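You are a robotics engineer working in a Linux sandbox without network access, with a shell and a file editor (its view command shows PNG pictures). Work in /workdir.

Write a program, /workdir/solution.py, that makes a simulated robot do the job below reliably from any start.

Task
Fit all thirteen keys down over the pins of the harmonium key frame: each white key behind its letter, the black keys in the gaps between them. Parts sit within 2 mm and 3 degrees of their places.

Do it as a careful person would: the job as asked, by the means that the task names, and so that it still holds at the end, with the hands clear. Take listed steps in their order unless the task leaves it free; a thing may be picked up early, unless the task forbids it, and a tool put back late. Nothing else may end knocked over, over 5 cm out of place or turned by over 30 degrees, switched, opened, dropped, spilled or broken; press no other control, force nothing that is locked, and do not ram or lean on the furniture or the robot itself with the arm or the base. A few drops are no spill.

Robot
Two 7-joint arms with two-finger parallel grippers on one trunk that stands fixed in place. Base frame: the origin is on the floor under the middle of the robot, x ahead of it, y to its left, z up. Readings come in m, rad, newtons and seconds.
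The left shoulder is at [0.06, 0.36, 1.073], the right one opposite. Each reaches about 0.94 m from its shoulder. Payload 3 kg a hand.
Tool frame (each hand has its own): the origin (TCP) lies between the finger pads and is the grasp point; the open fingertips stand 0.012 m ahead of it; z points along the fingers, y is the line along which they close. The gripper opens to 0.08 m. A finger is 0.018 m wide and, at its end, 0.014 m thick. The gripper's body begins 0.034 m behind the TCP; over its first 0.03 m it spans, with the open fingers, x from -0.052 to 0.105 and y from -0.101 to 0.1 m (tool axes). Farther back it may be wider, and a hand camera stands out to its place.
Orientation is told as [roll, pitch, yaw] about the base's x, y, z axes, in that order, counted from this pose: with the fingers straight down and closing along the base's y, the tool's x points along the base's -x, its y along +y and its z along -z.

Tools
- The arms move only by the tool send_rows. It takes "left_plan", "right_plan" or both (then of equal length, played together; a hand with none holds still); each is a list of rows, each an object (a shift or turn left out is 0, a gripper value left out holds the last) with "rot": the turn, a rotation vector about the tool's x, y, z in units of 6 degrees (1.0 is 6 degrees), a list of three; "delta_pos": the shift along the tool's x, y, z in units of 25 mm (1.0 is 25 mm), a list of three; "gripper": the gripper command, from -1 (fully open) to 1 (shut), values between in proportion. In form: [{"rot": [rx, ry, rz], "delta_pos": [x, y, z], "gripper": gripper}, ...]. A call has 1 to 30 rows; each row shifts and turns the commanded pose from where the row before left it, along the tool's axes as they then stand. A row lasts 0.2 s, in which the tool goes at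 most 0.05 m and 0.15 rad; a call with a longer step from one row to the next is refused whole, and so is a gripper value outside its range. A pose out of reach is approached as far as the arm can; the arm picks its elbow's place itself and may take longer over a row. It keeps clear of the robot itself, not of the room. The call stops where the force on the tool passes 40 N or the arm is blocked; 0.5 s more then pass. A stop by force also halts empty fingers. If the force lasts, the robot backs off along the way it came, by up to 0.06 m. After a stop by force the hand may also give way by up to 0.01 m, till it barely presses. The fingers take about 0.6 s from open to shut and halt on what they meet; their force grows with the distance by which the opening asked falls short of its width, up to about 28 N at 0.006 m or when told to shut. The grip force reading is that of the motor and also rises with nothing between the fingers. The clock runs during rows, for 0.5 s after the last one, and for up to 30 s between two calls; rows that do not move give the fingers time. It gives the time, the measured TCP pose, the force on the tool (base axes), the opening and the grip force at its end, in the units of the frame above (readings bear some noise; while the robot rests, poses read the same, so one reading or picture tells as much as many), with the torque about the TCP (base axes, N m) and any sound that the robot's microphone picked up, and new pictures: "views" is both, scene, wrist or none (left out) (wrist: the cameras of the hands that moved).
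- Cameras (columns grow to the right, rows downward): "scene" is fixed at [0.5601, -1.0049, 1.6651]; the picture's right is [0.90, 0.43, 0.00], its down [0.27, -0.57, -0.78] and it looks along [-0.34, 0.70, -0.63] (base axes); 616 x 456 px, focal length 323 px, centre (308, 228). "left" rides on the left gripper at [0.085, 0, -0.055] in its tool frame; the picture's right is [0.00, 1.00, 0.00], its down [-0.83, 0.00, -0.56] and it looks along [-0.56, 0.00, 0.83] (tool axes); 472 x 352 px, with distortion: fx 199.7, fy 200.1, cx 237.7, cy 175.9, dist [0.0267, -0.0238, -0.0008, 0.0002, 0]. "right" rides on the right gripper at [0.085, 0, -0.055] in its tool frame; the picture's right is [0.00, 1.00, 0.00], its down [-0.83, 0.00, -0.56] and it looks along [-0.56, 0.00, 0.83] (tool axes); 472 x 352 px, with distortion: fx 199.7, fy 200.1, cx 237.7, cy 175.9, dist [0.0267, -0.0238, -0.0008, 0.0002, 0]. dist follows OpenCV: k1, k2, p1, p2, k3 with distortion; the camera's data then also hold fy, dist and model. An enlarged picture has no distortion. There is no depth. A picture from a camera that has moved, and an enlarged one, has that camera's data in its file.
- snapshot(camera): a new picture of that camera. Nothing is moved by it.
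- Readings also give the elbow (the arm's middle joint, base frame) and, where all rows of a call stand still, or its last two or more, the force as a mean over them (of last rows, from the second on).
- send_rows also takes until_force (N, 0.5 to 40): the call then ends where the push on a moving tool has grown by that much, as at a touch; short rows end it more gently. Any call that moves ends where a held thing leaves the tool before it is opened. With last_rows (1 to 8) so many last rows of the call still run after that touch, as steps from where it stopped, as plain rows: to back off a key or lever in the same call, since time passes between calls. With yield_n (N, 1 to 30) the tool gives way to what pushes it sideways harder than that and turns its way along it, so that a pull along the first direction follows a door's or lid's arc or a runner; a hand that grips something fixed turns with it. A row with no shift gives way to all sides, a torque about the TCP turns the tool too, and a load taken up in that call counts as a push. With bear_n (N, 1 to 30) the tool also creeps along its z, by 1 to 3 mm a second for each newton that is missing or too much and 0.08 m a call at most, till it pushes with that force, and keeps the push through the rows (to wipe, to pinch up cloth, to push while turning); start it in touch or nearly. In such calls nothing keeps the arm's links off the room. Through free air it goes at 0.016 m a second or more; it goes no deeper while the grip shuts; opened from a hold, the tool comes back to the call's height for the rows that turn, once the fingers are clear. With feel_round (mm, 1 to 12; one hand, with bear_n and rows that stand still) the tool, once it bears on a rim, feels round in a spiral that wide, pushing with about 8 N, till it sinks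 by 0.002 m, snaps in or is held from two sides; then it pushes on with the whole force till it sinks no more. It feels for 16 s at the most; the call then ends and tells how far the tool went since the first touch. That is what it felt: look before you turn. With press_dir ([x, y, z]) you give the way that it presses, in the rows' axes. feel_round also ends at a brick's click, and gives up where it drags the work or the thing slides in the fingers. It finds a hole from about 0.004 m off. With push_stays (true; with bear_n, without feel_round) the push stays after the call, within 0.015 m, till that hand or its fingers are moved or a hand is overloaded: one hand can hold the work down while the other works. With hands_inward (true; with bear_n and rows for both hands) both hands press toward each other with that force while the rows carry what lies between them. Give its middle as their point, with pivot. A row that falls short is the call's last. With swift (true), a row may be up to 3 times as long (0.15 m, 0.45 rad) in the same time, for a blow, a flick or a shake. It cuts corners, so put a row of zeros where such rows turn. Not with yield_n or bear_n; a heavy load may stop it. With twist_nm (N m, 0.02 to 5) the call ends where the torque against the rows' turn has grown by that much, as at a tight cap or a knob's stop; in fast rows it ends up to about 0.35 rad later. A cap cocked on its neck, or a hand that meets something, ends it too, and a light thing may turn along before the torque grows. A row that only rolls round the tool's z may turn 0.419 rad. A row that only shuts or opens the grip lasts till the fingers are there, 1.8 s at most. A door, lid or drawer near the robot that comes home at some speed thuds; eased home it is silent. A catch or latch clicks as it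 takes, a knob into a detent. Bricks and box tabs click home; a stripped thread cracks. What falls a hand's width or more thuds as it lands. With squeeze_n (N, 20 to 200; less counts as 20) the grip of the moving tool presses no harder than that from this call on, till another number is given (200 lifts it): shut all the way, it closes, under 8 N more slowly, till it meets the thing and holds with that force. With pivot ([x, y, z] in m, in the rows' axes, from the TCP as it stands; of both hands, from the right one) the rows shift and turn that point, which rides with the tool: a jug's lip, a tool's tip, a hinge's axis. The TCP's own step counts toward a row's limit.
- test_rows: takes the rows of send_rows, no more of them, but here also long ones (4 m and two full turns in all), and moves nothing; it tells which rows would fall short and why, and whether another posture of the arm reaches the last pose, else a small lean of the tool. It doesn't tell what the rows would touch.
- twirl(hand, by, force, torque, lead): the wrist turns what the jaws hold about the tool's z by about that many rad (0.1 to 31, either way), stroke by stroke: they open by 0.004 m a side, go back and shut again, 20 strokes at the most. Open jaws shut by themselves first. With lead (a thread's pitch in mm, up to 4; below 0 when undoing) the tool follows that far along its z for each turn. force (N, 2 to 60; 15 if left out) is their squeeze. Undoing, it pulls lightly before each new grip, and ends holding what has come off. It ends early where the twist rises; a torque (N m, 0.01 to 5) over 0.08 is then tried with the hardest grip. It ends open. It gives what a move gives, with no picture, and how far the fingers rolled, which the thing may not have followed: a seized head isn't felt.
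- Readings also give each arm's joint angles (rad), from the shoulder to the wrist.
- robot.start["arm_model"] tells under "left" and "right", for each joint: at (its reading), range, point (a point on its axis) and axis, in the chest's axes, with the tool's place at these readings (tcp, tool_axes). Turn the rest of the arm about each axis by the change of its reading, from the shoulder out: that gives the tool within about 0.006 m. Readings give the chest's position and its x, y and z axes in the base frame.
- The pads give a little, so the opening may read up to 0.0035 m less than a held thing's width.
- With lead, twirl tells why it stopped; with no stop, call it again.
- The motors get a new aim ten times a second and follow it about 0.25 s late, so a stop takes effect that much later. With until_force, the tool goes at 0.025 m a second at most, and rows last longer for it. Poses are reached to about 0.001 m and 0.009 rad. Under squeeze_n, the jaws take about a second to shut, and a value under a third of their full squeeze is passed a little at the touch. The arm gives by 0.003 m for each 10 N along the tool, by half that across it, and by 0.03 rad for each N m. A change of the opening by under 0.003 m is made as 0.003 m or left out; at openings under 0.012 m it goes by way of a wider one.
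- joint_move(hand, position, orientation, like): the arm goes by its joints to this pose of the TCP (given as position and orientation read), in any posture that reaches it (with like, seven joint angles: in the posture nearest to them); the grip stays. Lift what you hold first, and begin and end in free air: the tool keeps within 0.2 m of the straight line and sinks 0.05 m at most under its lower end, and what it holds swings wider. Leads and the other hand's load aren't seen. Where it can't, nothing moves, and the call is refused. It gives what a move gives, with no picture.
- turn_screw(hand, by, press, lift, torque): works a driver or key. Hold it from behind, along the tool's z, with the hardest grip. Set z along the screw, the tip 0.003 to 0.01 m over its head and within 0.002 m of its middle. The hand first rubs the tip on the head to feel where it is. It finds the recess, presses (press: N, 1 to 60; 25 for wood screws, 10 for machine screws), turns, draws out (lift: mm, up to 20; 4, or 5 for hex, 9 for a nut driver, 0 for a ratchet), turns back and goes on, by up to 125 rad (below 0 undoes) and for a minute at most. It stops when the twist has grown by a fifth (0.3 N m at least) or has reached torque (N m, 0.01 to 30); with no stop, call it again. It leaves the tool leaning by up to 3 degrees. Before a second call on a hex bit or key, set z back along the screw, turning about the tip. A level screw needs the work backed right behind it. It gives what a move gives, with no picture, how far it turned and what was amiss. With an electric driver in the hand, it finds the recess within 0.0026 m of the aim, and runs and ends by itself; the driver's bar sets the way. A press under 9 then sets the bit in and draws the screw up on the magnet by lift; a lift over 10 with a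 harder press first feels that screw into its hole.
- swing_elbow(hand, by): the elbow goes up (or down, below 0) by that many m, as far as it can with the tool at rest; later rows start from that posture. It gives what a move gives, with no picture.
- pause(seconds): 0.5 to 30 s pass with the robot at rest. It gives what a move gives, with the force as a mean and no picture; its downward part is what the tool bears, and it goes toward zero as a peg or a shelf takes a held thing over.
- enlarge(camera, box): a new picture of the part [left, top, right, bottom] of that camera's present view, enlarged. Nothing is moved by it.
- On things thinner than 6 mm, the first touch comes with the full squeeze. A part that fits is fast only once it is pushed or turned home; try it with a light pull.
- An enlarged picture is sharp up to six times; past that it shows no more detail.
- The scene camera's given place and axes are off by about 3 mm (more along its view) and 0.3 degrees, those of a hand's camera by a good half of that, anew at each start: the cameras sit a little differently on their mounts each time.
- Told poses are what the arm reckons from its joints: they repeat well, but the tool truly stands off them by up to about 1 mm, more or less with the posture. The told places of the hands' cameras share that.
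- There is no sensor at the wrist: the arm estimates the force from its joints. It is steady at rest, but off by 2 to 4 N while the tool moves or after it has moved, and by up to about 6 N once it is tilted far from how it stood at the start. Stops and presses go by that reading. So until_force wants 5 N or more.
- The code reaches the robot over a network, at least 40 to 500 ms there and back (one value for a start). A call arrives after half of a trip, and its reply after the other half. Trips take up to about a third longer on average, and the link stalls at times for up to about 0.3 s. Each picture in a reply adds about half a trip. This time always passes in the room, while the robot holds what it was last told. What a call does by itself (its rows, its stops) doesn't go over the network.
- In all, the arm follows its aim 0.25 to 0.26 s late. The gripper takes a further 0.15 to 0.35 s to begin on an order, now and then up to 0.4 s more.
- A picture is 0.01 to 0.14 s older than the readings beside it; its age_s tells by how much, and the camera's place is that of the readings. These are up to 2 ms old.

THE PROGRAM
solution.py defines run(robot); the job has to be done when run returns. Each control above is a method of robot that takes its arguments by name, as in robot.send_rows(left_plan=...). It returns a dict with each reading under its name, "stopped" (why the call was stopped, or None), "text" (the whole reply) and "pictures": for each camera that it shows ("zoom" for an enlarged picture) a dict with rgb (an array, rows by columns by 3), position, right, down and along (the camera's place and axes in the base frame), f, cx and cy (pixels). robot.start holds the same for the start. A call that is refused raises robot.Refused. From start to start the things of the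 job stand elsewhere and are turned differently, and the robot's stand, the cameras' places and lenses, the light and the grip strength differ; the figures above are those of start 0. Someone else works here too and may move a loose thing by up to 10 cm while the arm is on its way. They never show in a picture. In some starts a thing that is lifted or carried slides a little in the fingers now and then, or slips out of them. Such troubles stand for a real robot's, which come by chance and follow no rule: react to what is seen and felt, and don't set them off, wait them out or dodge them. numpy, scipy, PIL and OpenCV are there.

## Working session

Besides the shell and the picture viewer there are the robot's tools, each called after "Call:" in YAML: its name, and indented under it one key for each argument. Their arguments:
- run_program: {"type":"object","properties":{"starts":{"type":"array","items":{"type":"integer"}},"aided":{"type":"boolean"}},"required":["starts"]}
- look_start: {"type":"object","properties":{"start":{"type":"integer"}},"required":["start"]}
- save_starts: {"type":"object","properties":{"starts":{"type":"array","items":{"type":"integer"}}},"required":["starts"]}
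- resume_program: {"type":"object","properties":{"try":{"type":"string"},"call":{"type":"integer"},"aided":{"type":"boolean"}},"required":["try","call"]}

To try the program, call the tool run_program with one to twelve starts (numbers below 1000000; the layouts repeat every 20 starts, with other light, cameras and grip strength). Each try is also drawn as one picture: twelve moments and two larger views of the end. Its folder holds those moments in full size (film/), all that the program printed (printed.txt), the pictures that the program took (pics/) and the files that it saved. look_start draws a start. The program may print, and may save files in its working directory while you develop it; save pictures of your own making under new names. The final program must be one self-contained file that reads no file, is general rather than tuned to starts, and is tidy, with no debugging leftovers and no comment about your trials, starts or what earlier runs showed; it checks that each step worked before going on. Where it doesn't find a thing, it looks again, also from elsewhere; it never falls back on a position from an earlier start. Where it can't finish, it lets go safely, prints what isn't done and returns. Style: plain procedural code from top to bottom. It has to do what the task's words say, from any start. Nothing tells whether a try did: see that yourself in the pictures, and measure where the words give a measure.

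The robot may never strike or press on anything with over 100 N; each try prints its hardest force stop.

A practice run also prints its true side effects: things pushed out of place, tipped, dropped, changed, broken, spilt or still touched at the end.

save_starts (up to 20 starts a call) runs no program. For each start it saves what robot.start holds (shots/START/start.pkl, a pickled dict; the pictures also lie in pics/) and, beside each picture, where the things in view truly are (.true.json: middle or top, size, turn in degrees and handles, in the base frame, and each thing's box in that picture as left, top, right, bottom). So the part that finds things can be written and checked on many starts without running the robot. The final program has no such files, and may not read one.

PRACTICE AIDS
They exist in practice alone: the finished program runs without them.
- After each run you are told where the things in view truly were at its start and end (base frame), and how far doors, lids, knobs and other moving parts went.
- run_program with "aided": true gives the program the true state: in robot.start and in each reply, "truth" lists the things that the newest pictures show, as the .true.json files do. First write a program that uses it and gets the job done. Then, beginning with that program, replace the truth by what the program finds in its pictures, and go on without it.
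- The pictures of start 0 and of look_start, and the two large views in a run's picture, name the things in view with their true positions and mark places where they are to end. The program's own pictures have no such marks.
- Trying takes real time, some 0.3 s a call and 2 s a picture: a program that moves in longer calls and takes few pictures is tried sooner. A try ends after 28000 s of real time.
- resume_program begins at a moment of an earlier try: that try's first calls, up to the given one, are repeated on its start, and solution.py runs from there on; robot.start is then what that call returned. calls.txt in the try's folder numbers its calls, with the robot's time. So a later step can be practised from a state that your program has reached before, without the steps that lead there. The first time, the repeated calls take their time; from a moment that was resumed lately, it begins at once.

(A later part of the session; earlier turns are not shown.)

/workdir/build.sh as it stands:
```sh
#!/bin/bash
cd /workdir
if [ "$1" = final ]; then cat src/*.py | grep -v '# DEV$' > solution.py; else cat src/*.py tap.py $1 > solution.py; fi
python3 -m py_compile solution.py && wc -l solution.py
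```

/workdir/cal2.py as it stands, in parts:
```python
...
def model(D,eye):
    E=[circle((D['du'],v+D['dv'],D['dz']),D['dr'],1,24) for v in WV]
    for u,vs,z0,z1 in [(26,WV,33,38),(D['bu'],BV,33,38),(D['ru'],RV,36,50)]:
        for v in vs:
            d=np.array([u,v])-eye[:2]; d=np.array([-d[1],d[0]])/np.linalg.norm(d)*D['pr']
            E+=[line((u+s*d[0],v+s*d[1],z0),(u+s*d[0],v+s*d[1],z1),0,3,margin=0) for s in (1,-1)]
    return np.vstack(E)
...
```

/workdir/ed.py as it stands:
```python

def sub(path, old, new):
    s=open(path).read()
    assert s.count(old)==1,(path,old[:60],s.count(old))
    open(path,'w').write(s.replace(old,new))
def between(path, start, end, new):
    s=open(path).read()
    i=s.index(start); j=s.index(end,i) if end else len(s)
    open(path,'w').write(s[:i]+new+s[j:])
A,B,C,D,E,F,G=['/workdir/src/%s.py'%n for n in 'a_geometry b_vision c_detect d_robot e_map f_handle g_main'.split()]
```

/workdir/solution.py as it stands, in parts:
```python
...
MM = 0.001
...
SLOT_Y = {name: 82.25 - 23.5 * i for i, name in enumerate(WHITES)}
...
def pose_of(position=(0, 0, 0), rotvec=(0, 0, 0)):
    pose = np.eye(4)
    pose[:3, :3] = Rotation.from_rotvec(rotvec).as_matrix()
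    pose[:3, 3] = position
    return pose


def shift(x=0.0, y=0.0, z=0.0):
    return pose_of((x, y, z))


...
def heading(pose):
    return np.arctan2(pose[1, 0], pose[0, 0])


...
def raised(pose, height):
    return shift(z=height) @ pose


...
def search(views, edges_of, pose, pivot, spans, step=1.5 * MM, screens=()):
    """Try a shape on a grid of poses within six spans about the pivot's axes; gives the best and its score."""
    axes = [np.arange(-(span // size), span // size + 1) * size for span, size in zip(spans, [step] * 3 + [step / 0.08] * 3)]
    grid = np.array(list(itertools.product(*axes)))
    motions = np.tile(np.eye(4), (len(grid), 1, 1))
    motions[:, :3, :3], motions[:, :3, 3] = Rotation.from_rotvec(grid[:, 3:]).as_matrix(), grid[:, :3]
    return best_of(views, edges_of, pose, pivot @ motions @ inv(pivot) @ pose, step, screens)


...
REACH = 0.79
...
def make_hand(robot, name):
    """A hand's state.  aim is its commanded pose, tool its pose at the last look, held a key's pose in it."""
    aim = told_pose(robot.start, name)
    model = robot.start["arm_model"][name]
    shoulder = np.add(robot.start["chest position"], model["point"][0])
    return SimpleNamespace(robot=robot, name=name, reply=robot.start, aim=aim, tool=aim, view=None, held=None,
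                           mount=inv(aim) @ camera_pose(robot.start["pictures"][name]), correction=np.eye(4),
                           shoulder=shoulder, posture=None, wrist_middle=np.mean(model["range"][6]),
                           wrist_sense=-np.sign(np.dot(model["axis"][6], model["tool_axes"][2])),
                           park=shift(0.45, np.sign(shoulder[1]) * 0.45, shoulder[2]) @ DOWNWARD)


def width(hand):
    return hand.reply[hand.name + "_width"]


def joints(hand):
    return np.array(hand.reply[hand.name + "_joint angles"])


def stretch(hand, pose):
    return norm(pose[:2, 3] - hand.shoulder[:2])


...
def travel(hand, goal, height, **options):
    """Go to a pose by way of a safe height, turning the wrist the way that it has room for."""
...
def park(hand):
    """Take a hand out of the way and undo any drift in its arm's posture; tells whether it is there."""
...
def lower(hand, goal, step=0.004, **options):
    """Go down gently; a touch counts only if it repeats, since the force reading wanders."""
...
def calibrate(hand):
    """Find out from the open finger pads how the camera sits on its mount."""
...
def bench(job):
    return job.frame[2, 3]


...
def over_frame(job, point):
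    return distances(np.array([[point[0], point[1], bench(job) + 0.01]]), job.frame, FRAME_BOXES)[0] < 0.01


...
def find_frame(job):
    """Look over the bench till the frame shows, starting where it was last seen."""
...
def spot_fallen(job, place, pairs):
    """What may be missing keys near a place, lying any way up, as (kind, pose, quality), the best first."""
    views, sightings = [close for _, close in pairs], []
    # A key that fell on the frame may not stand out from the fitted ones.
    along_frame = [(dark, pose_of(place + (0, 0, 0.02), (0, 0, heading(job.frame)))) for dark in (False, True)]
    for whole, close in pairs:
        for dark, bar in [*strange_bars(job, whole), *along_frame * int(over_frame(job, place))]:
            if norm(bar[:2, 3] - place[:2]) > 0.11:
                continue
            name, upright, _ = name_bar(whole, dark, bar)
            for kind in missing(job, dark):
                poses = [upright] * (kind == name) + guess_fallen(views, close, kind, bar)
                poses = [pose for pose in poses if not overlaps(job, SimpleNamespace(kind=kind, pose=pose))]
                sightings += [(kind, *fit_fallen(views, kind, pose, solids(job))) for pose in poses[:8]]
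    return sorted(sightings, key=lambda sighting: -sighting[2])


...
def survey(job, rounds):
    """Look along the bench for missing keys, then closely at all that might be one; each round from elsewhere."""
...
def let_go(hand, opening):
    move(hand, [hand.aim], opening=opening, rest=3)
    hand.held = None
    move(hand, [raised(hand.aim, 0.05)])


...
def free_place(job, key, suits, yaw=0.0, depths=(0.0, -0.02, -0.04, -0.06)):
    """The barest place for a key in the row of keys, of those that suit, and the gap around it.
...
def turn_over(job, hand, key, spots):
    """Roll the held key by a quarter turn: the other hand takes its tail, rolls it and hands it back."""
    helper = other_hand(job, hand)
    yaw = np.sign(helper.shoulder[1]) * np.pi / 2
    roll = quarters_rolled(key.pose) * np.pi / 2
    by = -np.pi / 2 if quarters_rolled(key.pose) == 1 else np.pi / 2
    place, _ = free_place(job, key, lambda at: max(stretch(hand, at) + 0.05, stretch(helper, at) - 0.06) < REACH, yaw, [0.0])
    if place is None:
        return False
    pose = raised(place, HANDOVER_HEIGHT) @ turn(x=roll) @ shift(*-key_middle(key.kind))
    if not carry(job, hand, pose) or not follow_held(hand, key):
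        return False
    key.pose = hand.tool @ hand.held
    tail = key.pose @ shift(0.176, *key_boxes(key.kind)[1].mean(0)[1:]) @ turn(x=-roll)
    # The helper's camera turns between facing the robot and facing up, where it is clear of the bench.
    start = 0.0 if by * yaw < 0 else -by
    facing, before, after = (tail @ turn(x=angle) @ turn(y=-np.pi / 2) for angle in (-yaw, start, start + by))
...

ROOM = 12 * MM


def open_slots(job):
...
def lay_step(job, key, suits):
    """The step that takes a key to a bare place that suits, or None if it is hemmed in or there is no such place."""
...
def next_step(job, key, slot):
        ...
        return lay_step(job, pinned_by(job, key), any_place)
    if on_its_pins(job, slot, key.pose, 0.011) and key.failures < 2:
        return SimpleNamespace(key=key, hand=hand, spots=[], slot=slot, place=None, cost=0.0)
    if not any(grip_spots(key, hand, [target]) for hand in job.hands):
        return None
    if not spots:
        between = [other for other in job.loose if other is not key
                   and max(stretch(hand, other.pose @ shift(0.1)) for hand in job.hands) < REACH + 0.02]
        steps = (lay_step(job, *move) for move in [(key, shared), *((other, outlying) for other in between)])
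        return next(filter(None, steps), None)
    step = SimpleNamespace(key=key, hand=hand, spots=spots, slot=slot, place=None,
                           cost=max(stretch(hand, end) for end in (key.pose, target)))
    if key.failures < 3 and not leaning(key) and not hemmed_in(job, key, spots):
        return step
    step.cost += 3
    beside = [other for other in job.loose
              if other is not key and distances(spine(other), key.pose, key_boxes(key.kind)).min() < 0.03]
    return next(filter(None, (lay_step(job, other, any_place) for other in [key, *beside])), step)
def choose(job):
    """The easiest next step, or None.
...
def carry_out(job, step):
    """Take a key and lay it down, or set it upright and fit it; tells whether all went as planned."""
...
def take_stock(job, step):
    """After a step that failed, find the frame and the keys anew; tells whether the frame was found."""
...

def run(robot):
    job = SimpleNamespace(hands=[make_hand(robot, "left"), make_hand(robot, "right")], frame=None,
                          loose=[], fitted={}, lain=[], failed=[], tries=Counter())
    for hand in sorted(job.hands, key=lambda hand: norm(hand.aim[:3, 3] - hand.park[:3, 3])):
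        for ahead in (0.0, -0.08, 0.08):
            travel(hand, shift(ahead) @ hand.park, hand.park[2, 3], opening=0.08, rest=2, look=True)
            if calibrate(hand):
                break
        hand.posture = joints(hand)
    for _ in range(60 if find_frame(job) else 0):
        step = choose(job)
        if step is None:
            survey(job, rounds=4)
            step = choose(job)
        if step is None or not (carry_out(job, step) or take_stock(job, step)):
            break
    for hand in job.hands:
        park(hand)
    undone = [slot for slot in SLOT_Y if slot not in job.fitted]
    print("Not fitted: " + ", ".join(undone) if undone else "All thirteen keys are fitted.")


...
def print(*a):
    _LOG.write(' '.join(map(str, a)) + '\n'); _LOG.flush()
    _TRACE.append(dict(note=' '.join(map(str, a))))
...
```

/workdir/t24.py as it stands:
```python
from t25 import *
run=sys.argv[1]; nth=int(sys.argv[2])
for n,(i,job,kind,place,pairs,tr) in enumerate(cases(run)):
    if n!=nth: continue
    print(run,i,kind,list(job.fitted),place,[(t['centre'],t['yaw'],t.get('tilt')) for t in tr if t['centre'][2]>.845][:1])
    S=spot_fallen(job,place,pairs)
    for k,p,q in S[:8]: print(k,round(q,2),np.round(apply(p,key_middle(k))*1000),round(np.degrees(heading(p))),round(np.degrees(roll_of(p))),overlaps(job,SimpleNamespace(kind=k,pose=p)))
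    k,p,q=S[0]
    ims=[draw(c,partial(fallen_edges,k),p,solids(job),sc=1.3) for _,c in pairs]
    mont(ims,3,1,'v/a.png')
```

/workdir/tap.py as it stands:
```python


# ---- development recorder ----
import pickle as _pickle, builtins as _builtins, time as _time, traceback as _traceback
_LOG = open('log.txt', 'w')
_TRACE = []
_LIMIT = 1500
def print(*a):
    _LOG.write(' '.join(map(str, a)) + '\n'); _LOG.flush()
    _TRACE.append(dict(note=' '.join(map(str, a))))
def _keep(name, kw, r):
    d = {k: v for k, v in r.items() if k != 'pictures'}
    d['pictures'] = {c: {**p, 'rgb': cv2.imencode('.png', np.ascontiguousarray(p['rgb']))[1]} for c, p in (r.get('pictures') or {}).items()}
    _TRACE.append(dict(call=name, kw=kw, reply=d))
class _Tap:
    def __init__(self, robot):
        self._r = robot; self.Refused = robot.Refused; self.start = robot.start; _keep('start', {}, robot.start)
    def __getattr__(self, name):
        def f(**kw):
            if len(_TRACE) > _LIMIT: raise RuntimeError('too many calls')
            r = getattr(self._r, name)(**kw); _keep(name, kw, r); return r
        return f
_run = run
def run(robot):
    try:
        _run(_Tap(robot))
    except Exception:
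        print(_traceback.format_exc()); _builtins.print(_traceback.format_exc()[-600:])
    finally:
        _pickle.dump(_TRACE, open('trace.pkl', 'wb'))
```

```bash
cd /workdir && N=400 python3 summ.py 024 | grep -v '^    frame' > v/s24.txt; grep -n '^==' v/s24.txt; grep -c "FORCED DROP" runs/024*/log.txt | tr '\n' ' '; awk '/^== 024_start139/,0' v/s24.txt | cut -c1-125 | tail -32
```

```text
1:== 024_start112 24 steps All thirteen keys are fitted.
58:== 024_start122 26 steps All thirteen keys are fitted.
127:== 024_start123 20 steps All thirteen keys are fitted.
177:== 024_start125 20 steps All thirteen keys are fitted.
218:== 024_start130 21 steps All thirteen keys are fitted.
269:== 024_start131 22 steps All thirteen keys are fitted.
319:== 024_start134 20 steps All thirteen keys are fitted.
360:== 024_start139 21 steps Not fitted: F#
runs/024_start112/log.txt:4 runs/024_start122/log.txt:4 runs/024_start123/log.txt:4 runs/024_start125/log.txt:3 runs/024_start130/log.txt:4 runs/024_start131/log.txt:4 runs/024_start134/log.txt:2 runs/024_start139/log.txt:3   BAD GRIP 0.0
  spotted high C [0.738 0.074 0.812] 1 roll 0 pitch 0 fails 0
  STEP low C low C right None q 0 t 339.2
    held [ 0. 0. 0.3 -0. -36.9 0. ] [0.86, 0.86] 0.0123
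  CAUGHT
    held sharp [ -0.1 0.1 0. -0.1 -38.2 1.4] [0.95, 0.95] 0.0123
  STEP high C None left [0.679 0.095] q 0 t 305.9
  STEP black A# right None q 0 t 455.3
FORCED DROP lift
  SLIPPED OUT [ 0.705 -0.359 0.911]
  spotted black [ 0.719 -0.367 0.817] -13 roll 0 pitch 0 fails 0
  STEP black G# right None q 0 t 528.4
      short right row 4 (right hand): the held thing left the tool; the comma [-0. 0.3 12.6 -1.3 -1.5 0. ] [1.2, 0.7, -0.6]
  SLIPPED OUT [ 0.683 -0.502 0.899]
  spotted black [ 0.695 -0.502 0.816] -3 roll 0 pitch 0 fails 0
  STEP black F# left None q 0 t 666.6
      short left row 6 (left hand): the held thing left the tool; the comman [ 0.7 -0.1 0.8 -1.4 1.8 -2.8] [-0.6, 1.9, -0.3]
  SLIPPED OUT [0.623 0.251 0.911]
  spotted black [0.794 0.229 0.817] 172 roll 0 pitch 0 fails 0
  STEP black None left [0.638 0.145] q 0 t 793.9
    confirm black [ 2.5 -0.9 0.4 0.6 -1.4 -2.8] 0.76 0.7
    held [-6.600e+00 -1.000e-01 -2.200e+00 0.000e+00 1.787e+02 -0.000e+00] [0.58, 0.69] 0.0117
    held [ 4.7 -0. -4.4 0. -211.1 0. ] [0.63, 0.81] 0.0117
      short left row 7 (left hand): F changed by as much [ 0. -0.1 -10.6 -1.9 -1.6 -2. ] [-0.7, 2.0, 0.1]
      short left row 3 (left hand): F changed by as much [ -0.4 -0.1 -10.3 -1.9 -1.6 -2. ] [0.8, 1.1, 0.0]
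  STEP black F# right None q 0 t 790.1
    confirm black [ -0.7 0.9 -1.3 -0.7 1.4 -11.8] 0.6 -1.3
    fallen black 0.96
  spotted black [0.636 0.145 0.817] 0 roll 180 pitch 0 fails 1
  STEP black F# right None q 2 t 854.6
FORCED DROP late
  SLIPPED OUT [ 0.744 -0.187 0.941] ...15 more
```

View /workdir/runs/024_start139/film.png

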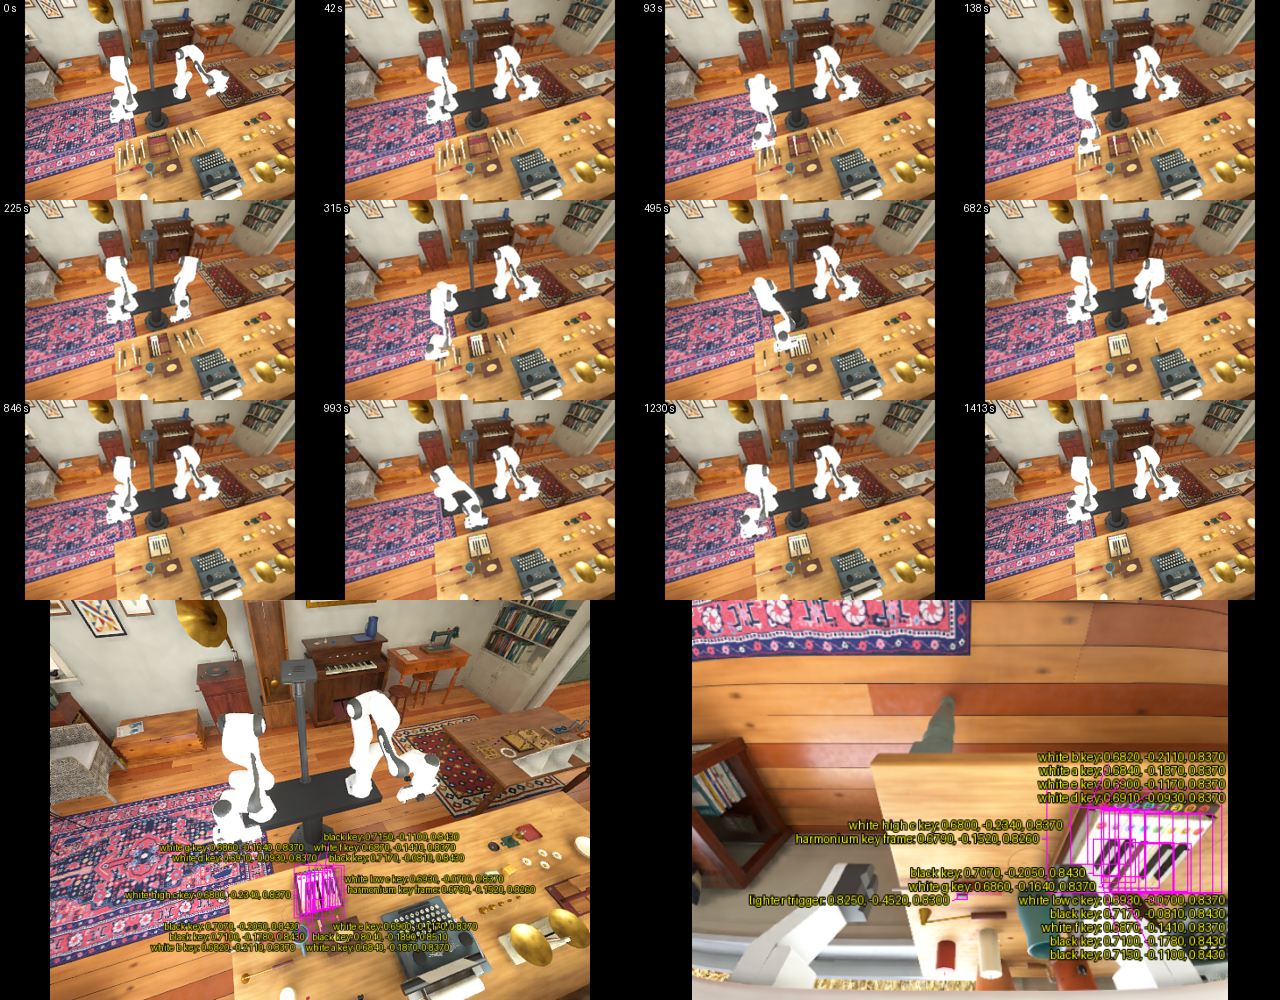

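```bash
cd /workdir && grep -A30 "FORCED DROP late" runs/024_start139/log.txt | cut -c1-130; python3 t24.py 024_start139 4
```

```text
FORCED DROP late
  SLIPPED OUT [ 0.744 -0.187  0.941]
  posture right [-0.698 -0.506  0.435  2.524  0.232  1.093 -0.421] [-0.183 -0.452 -0.042  2.527 -0.021  1.066 -0.211]
    frame right [-0.   0.4  0.2  0.5 -0.3  0.2] 1.0 0.02
  posture left [-0.749 -0.511  0.483  2.522  0.258  1.094 -0.44 ] [-0.318 -0.452  0.086  2.527  0.042  1.066 -0.262]
Not fitted: F#
024_start139 730 black ['A', 'B', 'G', 'F', 'E', 'D', 'low C', 'high C', 'A#', 'G#', 'C#', 'D#'] [ 0.76 -0.19  0.81] [([0.804, -0.189, 0.851], -90.0, 32)]
black 0.41 [ 720. -263.  806.] -7 0 True
black 0.38 [ 692. -189.  867.] 179 180 False
black 0.38 [ 730. -149.  837.] 177 -8 False
black 0.38 [ 738. -186.  861.] 177 -94 False
black 0.36 [ 718. -264.  803.] -8 173 True
black 0.36 [ 707. -184.  853.] -6 46 True
black 0.35 [ 739. -179.  856.] 175 138 False
black 0.34 [ 738. -180.  859.] 178 179 False
```

View /workdir/v/a.png

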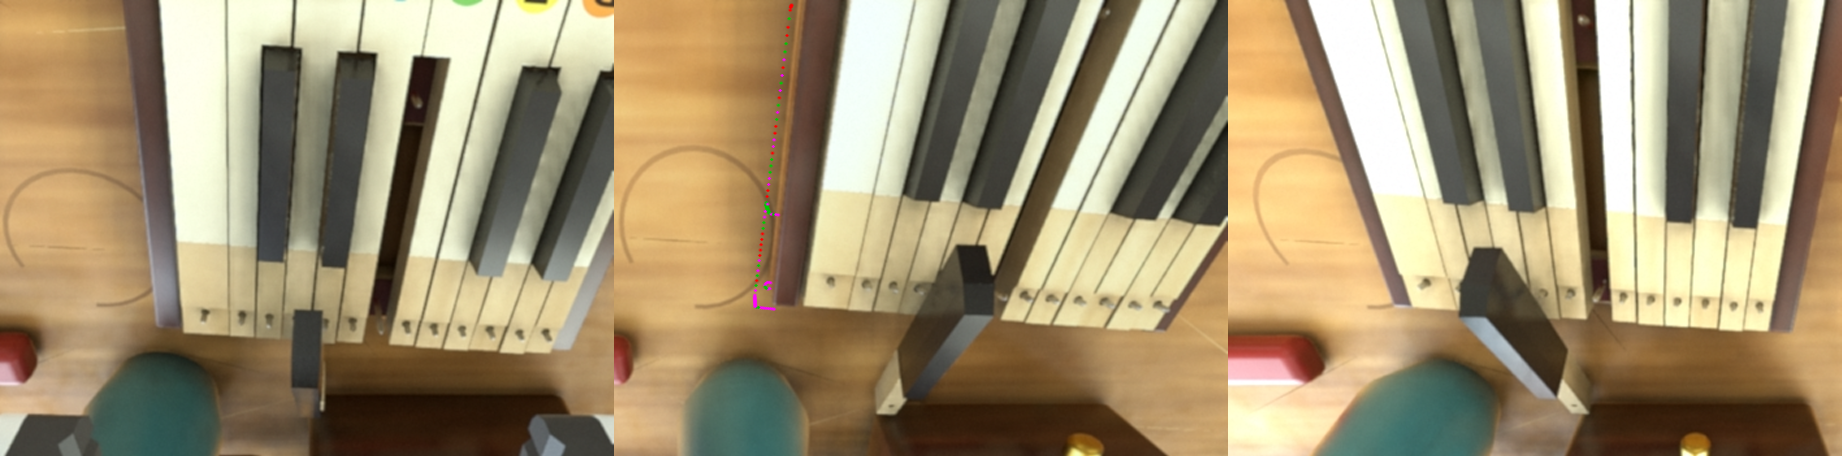

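```bash
cd /workdir && python3 - <<'E'
exec(open('ed.py').read())
between(G,'def run(robot):',None,'''def get_ready(job):
    """Park both hands, the one with the shorter way first, and calibrate their cameras."""
    for hand in sorted(job.hands, key=lambda hand: norm(hand.aim[:3, 3] - hand.park[:3, 3])):
        for ahead in (0.0, -0.08, 0.08):
            travel(hand, shift(ahead) @ hand.park, hand.park[2, 3], opening=0.08, rest=2, look=True)
            if calibrate(hand):
                break
        hand.posture = joints(hand)


def fit_keys(job):
    """Take step after step till all keys are in or there is nothing more to try."""
    for _ in range(MOST_STEPS):
        step = choose(job)
        if step is None:
            survey(job, rounds=4)
            step = choose(job)
        if step is None:
            return
        if not carry_out(job, step) and not take_stock(job, step):
            return


def run(robot):
    job = SimpleNamespace(hands=[make_hand(robot, "left"), make_hand(robot, "right")], frame=None,
                          loose=[], fitted={}, lain=[], failed=[], tries=Counter())
    try:
        get_ready(job)
        if find_frame(job):
            fit_keys(job)
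    except robot.Refused as refusal:
        print("The robot refused a call:", refusal)
    for hand in job.hands:
        if hand.held is not None:
            lower(hand, raised(hand.aim, bench(job) - hand.aim[2, 3]))
            let_go(hand, width(hand) + 0.008)
        park(hand)
    undone = [slot for slot in SLOT_Y if slot not in job.fitted]
    print("Not fitted: " + ", ".join(undone) if undone else "All thirteen keys are fitted.")
''')
sub(G,'''ROOM = 12 * MM
''','''ROOM = 12 * MM
MOST_STEPS = 60
''')
sub(D,'shoulder=shoulder, posture=None, wrist_middle=np.mean(model["range"][6]),','shoulder=shoulder, posture=np.array(robot.start[name + "_joint angles"]),\n                           wrist_middle=np.mean(model["range"][6]),')
sub(B,'''    axes = [np.arange(-(span // size), span // size + 1) * size for span, size in zip(spans, [step] * 3 + [step / 0.08] * 3)]
''','''    sizes = [step] * 3 + [step / 0.08] * 3
    axes = [np.arange(-(span // size), span // size + 1) * size for span, size in zip(spans, sizes)]
''')
sub(F,'''    place, _ = free_place(job, key, lambda at: max(stretch(hand, at) + 0.05, stretch(helper, at) - 0.06) < REACH, yaw, [0.0])
''','''    place, _ = free_place(job, key, lambda at: max(stretch(hand, at) + 0.05, stretch(helper, at) - 0.06) < REACH,
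                          yaw, depths=[0.0])
''')
E
./build.sh final; awk 'length>120{print FILENAME":"FNR": "length}' solution.py
python3 - <<'E'
import ast,re,collections
s=open('/workdir/solution.py').read(); t=ast.parse(s)
names=collections.Counter(n.id for n in ast.walk(t) if isinstance(n,ast.Name) and isinstance(n.ctx,ast.Load))
for n in t.body:
    if isinstance(n,ast.FunctionDef):
        if not names[n.name] and n.name!='run': print('unused def',n.name)
        loads={x.id for x in ast.walk(n) if isinstance(x,ast.Name) and isinstance(x.ctx,ast.Load)}
        stores={x.id for x in ast.walk(n) if isinstance(x,ast.Name) and isinstance(x.ctx,ast.Store)}|{a.arg for a in n.args.args}
        u=stores-loads-{'_'}
        if u: print('unused in',n.name,u)
    if isinstance(n,ast.Assign):
        for x in ast.walk(n.targets[0]):
            if isinstance(x,ast.Name) and not names[x.id]: print('unused const',x.id)
    if isinstance(n,(ast.Import,ast.ImportFrom)):
        for a in n.names:
            if not names[a.asname or a.name]: print('unused import',a.name)
print(re.findall(r'.*(?:print|open\(|truth|DEV).*',s)); print('3 blank lines:',[s[:m.start()].count('\n') for m in re.finditer(r'\n{4,}',s)])
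E
```

```text
1438 solution.py
unused in head_edges {'eye'}
unused in dot_edges {'eye'}
unused in pad_edges {'eye'}
['        print("The robot refused a call:", refusal)', '    print("Not fitted: " + ", ".join(undone) if undone else "All thirteen keys are fitted.")']
3 blank lines: [256]
```

```bash
cd /workdir && python3 - <<'E'
exec(open('ed.py').read())
s=open(A).read().rstrip('\n')+'\n\n\n'; open(A,'w').write(s)
s=open(B).read().lstrip('\n'); open(B,'w').write(s)
sub(G,'''        steps = (lay_step(job, *move) for move in [(key, shared), *((other, outlying) for other in between)])
''','''        steps = (lay_step(job, *option) for option in [(key, shared), *((other, outlying) for other in between)])
''')
sub(E,'''    along_frame = [(dark, pose_of(place + (0, 0, 0.02), (0, 0, heading(job.frame)))) for dark in (False, True)]
''','''    along_frame = pose_of(place + (0, 0, 0.02), (0, 0, heading(job.frame)))
    hints = [(False, along_frame), (True, along_frame)] if over_frame(job, place) else []
''')
sub(E,'''*along_frame * int(over_frame(job, place))]''','''*hints]''')
E
./build.sh final; awk 'length>120{print FILENAME":"FNR": "length}' solution.py; python3 -c "
import re;s=open('solution.py').read();print([s[:m.start()].count('\n') for m in re.finditer(r'\n{4,}',s)])"; rm -rf src_025; cp -r src src_025; cp solution.py final_025.py; sed -n '/^def spot_fallen/,/^def survey/p' solution.py; sed -n '/^def lay_step/,$p' solution.py
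```

```text
1438 solution.py
[]
def spot_fallen(job, place, pairs):
    """What may be missing keys near a place, lying any way up, as (kind, pose, quality), the best first."""
    views, sightings = [close for _, close in pairs], []
    # A key that fell on the frame may not stand out from the fitted ones.
    along_frame = pose_of(place + (0, 0, 0.02), (0, 0, heading(job.frame)))
    hints = [(False, along_frame), (True, along_frame)] if over_frame(job, place) else []
    for whole, close in pairs:
        for dark, bar in [*strange_bars(job, whole), *hints]:
            if norm(bar[:2, 3] - place[:2]) > 0.11:
                continue
            name, upright, _ = name_bar(whole, dark, bar)
            for kind in missing(job, dark):
                poses = [upright] * (kind == name) + guess_fallen(views, close, kind, bar)
                poses = [pose for pose in poses if not overlaps(job, SimpleNamespace(kind=kind, pose=pose))]
                sightings += [(kind, *fit_fallen(views, kind, pose, solids(job))) for pose in poses[:8]]
    return sorted(sightings, key=lambda sighting: -sighting[2])


def examine(job, place, least_quality=0.7):
    """Look at a place from three sides: check the keys known there, and note others however they lie."""
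    place, pairs = np.array([place[0], place[1], bench(job) + 0.01]), []
    for offset in ((-0.09, 0, 0.19), (0.01, -0.09, 0.19), (0.01, 0.09, 0.19)):
        hand = look_from(job, place, offset)
        if hand:
            pairs.append((hand.view, closer(hand, place + [(-0.12, 0, 0), (0.12, 0, 0), (0, -0.12, 0), (0, 0.12, 0)])))
    views = [whole for whole, _ in pairs]
    for key in [key for key in job.loose if norm(middle_of(key) - place) < 0.12 and views]:
        pose, quality = fit(views, partial(key_edges, key.kind), key.pose, level_at(key.pose, key_middle(key.kind)),
                            (0.003, 0.003, 0.001, 0.01, 0.005, 0.03), solids(job, but=key), (4, 2.5, 1.5, 1))
        key.pose = pose
        if quality < 0.62:
            forget(job, key)
    for view in views:
        spot_upright(job, view)
    for kind, pose, quality in spot_fallen(job, place, pairs):
        if quality > least_quality:
            note_key(job, kind, pose, PATIENCE)


def survey(job, rounds):
def lay_step(job, key, suits):
    """The step that takes a key to a bare place that suits, or None if it is hemmed in or there is no such place."""
    hand = nearest_hand(job, key.pose)
    place, gap = free_place(job, key, lambda place: stretch(hand, place) < REACH - 0.02 and suits(hand, place))
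    spots = grip_spots(key, hand, [key.pose, place @ lying(key.kind, 0)], anywhere=True) if gap > ROOM else []
    trouble = key.failures + key.moves
    if not spots or trouble >= PATIENCE or norm(place[:2, 3] - middle_of(key)[:2]) < 0.015 or pinned_by(job, key):
        return None
    if hemmed_in(job, key, spots) and not plan_drag(job, key, spots):
        return None
    return SimpleNamespace(key=key, hand=hand, spots=spots, slot=None, place=place, cost=2.0 + trouble)


def next_step(job, key, slot):
    """What to do next to get a key to a slot, or None.

    Where no hand reaches both, the key is laid down between the hands first.  A key
    that is hemmed in is drawn out by an end, or else the key in its way is moved.
    One that has dropped onto its pins is only checked: that step has no spots to grip.
    """
    def shared(hand, place):
        return stretch(other_hand(job, hand), place) < REACH - 0.02

    def outlying(hand, place):
        return stretch(other_hand(job, hand), place) > REACH + 0.02

    def any_place(hand, place):
        return True

    target = seat(job, slot)
    hand = nearest_hand(job, key.pose, target)
    spots = grip_spots(key, hand, [key.pose, target], anywhere=leaning(key))
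    if pinned_by(job, key):
        return lay_step(job, pinned_by(job, key), any_place)
    if on_its_pins(job, slot, key.pose, 0.011) and key.failures < 2:
        return SimpleNamespace(key=key, hand=hand, spots=[], slot=slot, place=None, cost=0.0)
    if not any(grip_spots(key, hand, [target]) for hand in job.hands):
        return None
    if not spots:
        between = [other for other in job.loose if other is not key
                   and max(stretch(hand, other.pose @ shift(0.1)) for hand in job.hands) < REACH + 0.02]
        steps = (lay_step(job, *option) for option in [(key, shared), *((other, outlying) for other in between)])
        return next(filter(None, steps), None)
    step = SimpleNamespace(key=key, hand=hand, spots=spots, slot=slot, place=None,
                           cost=max(stretch(hand, end) for end in (key.pose, target)))
    if key.failures < 3 and not leaning(key) and not hemmed_in(job, key, spots):
        return step
    step.cost += 3
    beside = [other for other in job.loose
              if other is not key and distances(spine(other), key.pose, key_boxes(key.kind)).min() < 0.03]
    return next(filter(None, (lay_step(job, other, any_place) for other in [key, *beside])), step)


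def choose(job):
    """The easiest next step, or None.

    A key that lies on the frame goes first, then the white ones, beside fitted ones where they can.
    """
    options = []
    for key, slot in itertools.product(job.loose, open_slots(job)):
        step = next_step(job, key, slot) if kind_for(slot) == key.kind and key.failures < PATIENCE else None
        if step:
            apart = bool(job.fitted) and all(abs(SLOT_Y[slot] - SLOT_Y[other]) > 24 for other in job.fitted)
            trouble = max(0, key.failures + job.tries[slot] - 2) + bool(quarters_rolled(key.pose))
            way = norm(key.pose[:3, 3] - seat(job, slot)[:3, 3])
            rank = 10 * (slot not in WHITES) - 20 * over_frame(job, middle_of(key))
            options.append((rank + step.cost + 0.2 * way + 1.5 * apart + 2 * trouble, step))
    return min(options, key=lambda option: option[0])[1] if options else None


def carry_out(job, step):
    """Take a key and lay it down, or set it upright and fit it; tells whether all went as planned."""
    key, hand = step.key, step.hand
    if not step.spots:
        return check_fitted(job, hand, key, step.slot)
    if not pick(job, hand, key, step.spots):
        return False
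    if step.slot is None:
        if not put_down(job, hand, key, step.place):
            return False
        key.failures, key.moves = 0, key.moves + 1
        job.loose.append(key)
        return True
    if not leaning(key):
        while quarters_rolled(key.pose) and turn_over(job, hand, key, step.spots):
            pass
        if not quarters_rolled(key.pose) and insert(job, hand, key, step.slot):
            return True
    if hand.held is not None:
        job.tries[step.slot] += 1
        put_down(job, hand, key, free_place(job, key, lambda place: stretch(hand, place) < REACH - 0.04)[0])
    return False


def take_stock(job, step):
    """After a step that failed, find the frame and the keys anew; tells whether the frame was found."""
    place = middle_of(step.key)
    step.key.failures += 1
    job.failed.append((step.key.kind, place))
    park(step.hand)
    if not find_frame(job):
        return False
    examine(job, place)
    survey(job, rounds=1)
    if step.key.kind in missing(job) and over_frame(job, place):
        examine(job, place + (0.02, 0, 0), least_quality=0.55)
    return True


def get_ready(job):
    """Park both hands, the one with the shorter way first, and calibrate their cameras."""
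    for hand in sorted(job.hands, key=lambda hand: norm(hand.aim[:3, 3] - hand.park[:3, 3])):
        for ahead in (0.0, -0.08, 0.08):
            travel(hand, shift(ahead) @ hand.park, hand.park[2, 3], opening=0.08, rest=2, look=True)
            if calibrate(hand):
                break
        hand.posture = joints(hand)


def fit_keys(job):
    """Take step after step till all keys are in or there is nothing more to try."""
    for _ in range(MOST_STEPS):
        step = choose(job)
        if step is None:
            survey(job, rounds=4)
            step = choose(job)
        if step is None:
            return
        if not carry_out(job, step) and not take_stock(job, step):
            return


def run(robot):
    job = SimpleNamespace(hands=[make_hand(robot, "left"), make_hand(robot, "right")], frame=None,
                          loose=[], fitted={}, lain=[], failed=[], tries=Counter())
    try:
        get_ready(job)
        if find_frame(job):
            fit_keys(job)
    except robot.Refused as refusal:
        print("The robot refused a call:", refusal)
    for hand in job.hands:
        if hand.held is not None:
            lower(hand, raised(hand.aim, bench(job) - hand.aim[2, 3]))
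            let_go(hand, width(hand) + 0.008)
        park(hand)
    undone = [slot for slot in SLOT_Y if slot not in job.fitted]
    print("Not fitted: " + ", ".join(undone) if undone else "All thirteen keys are fitted.")
```

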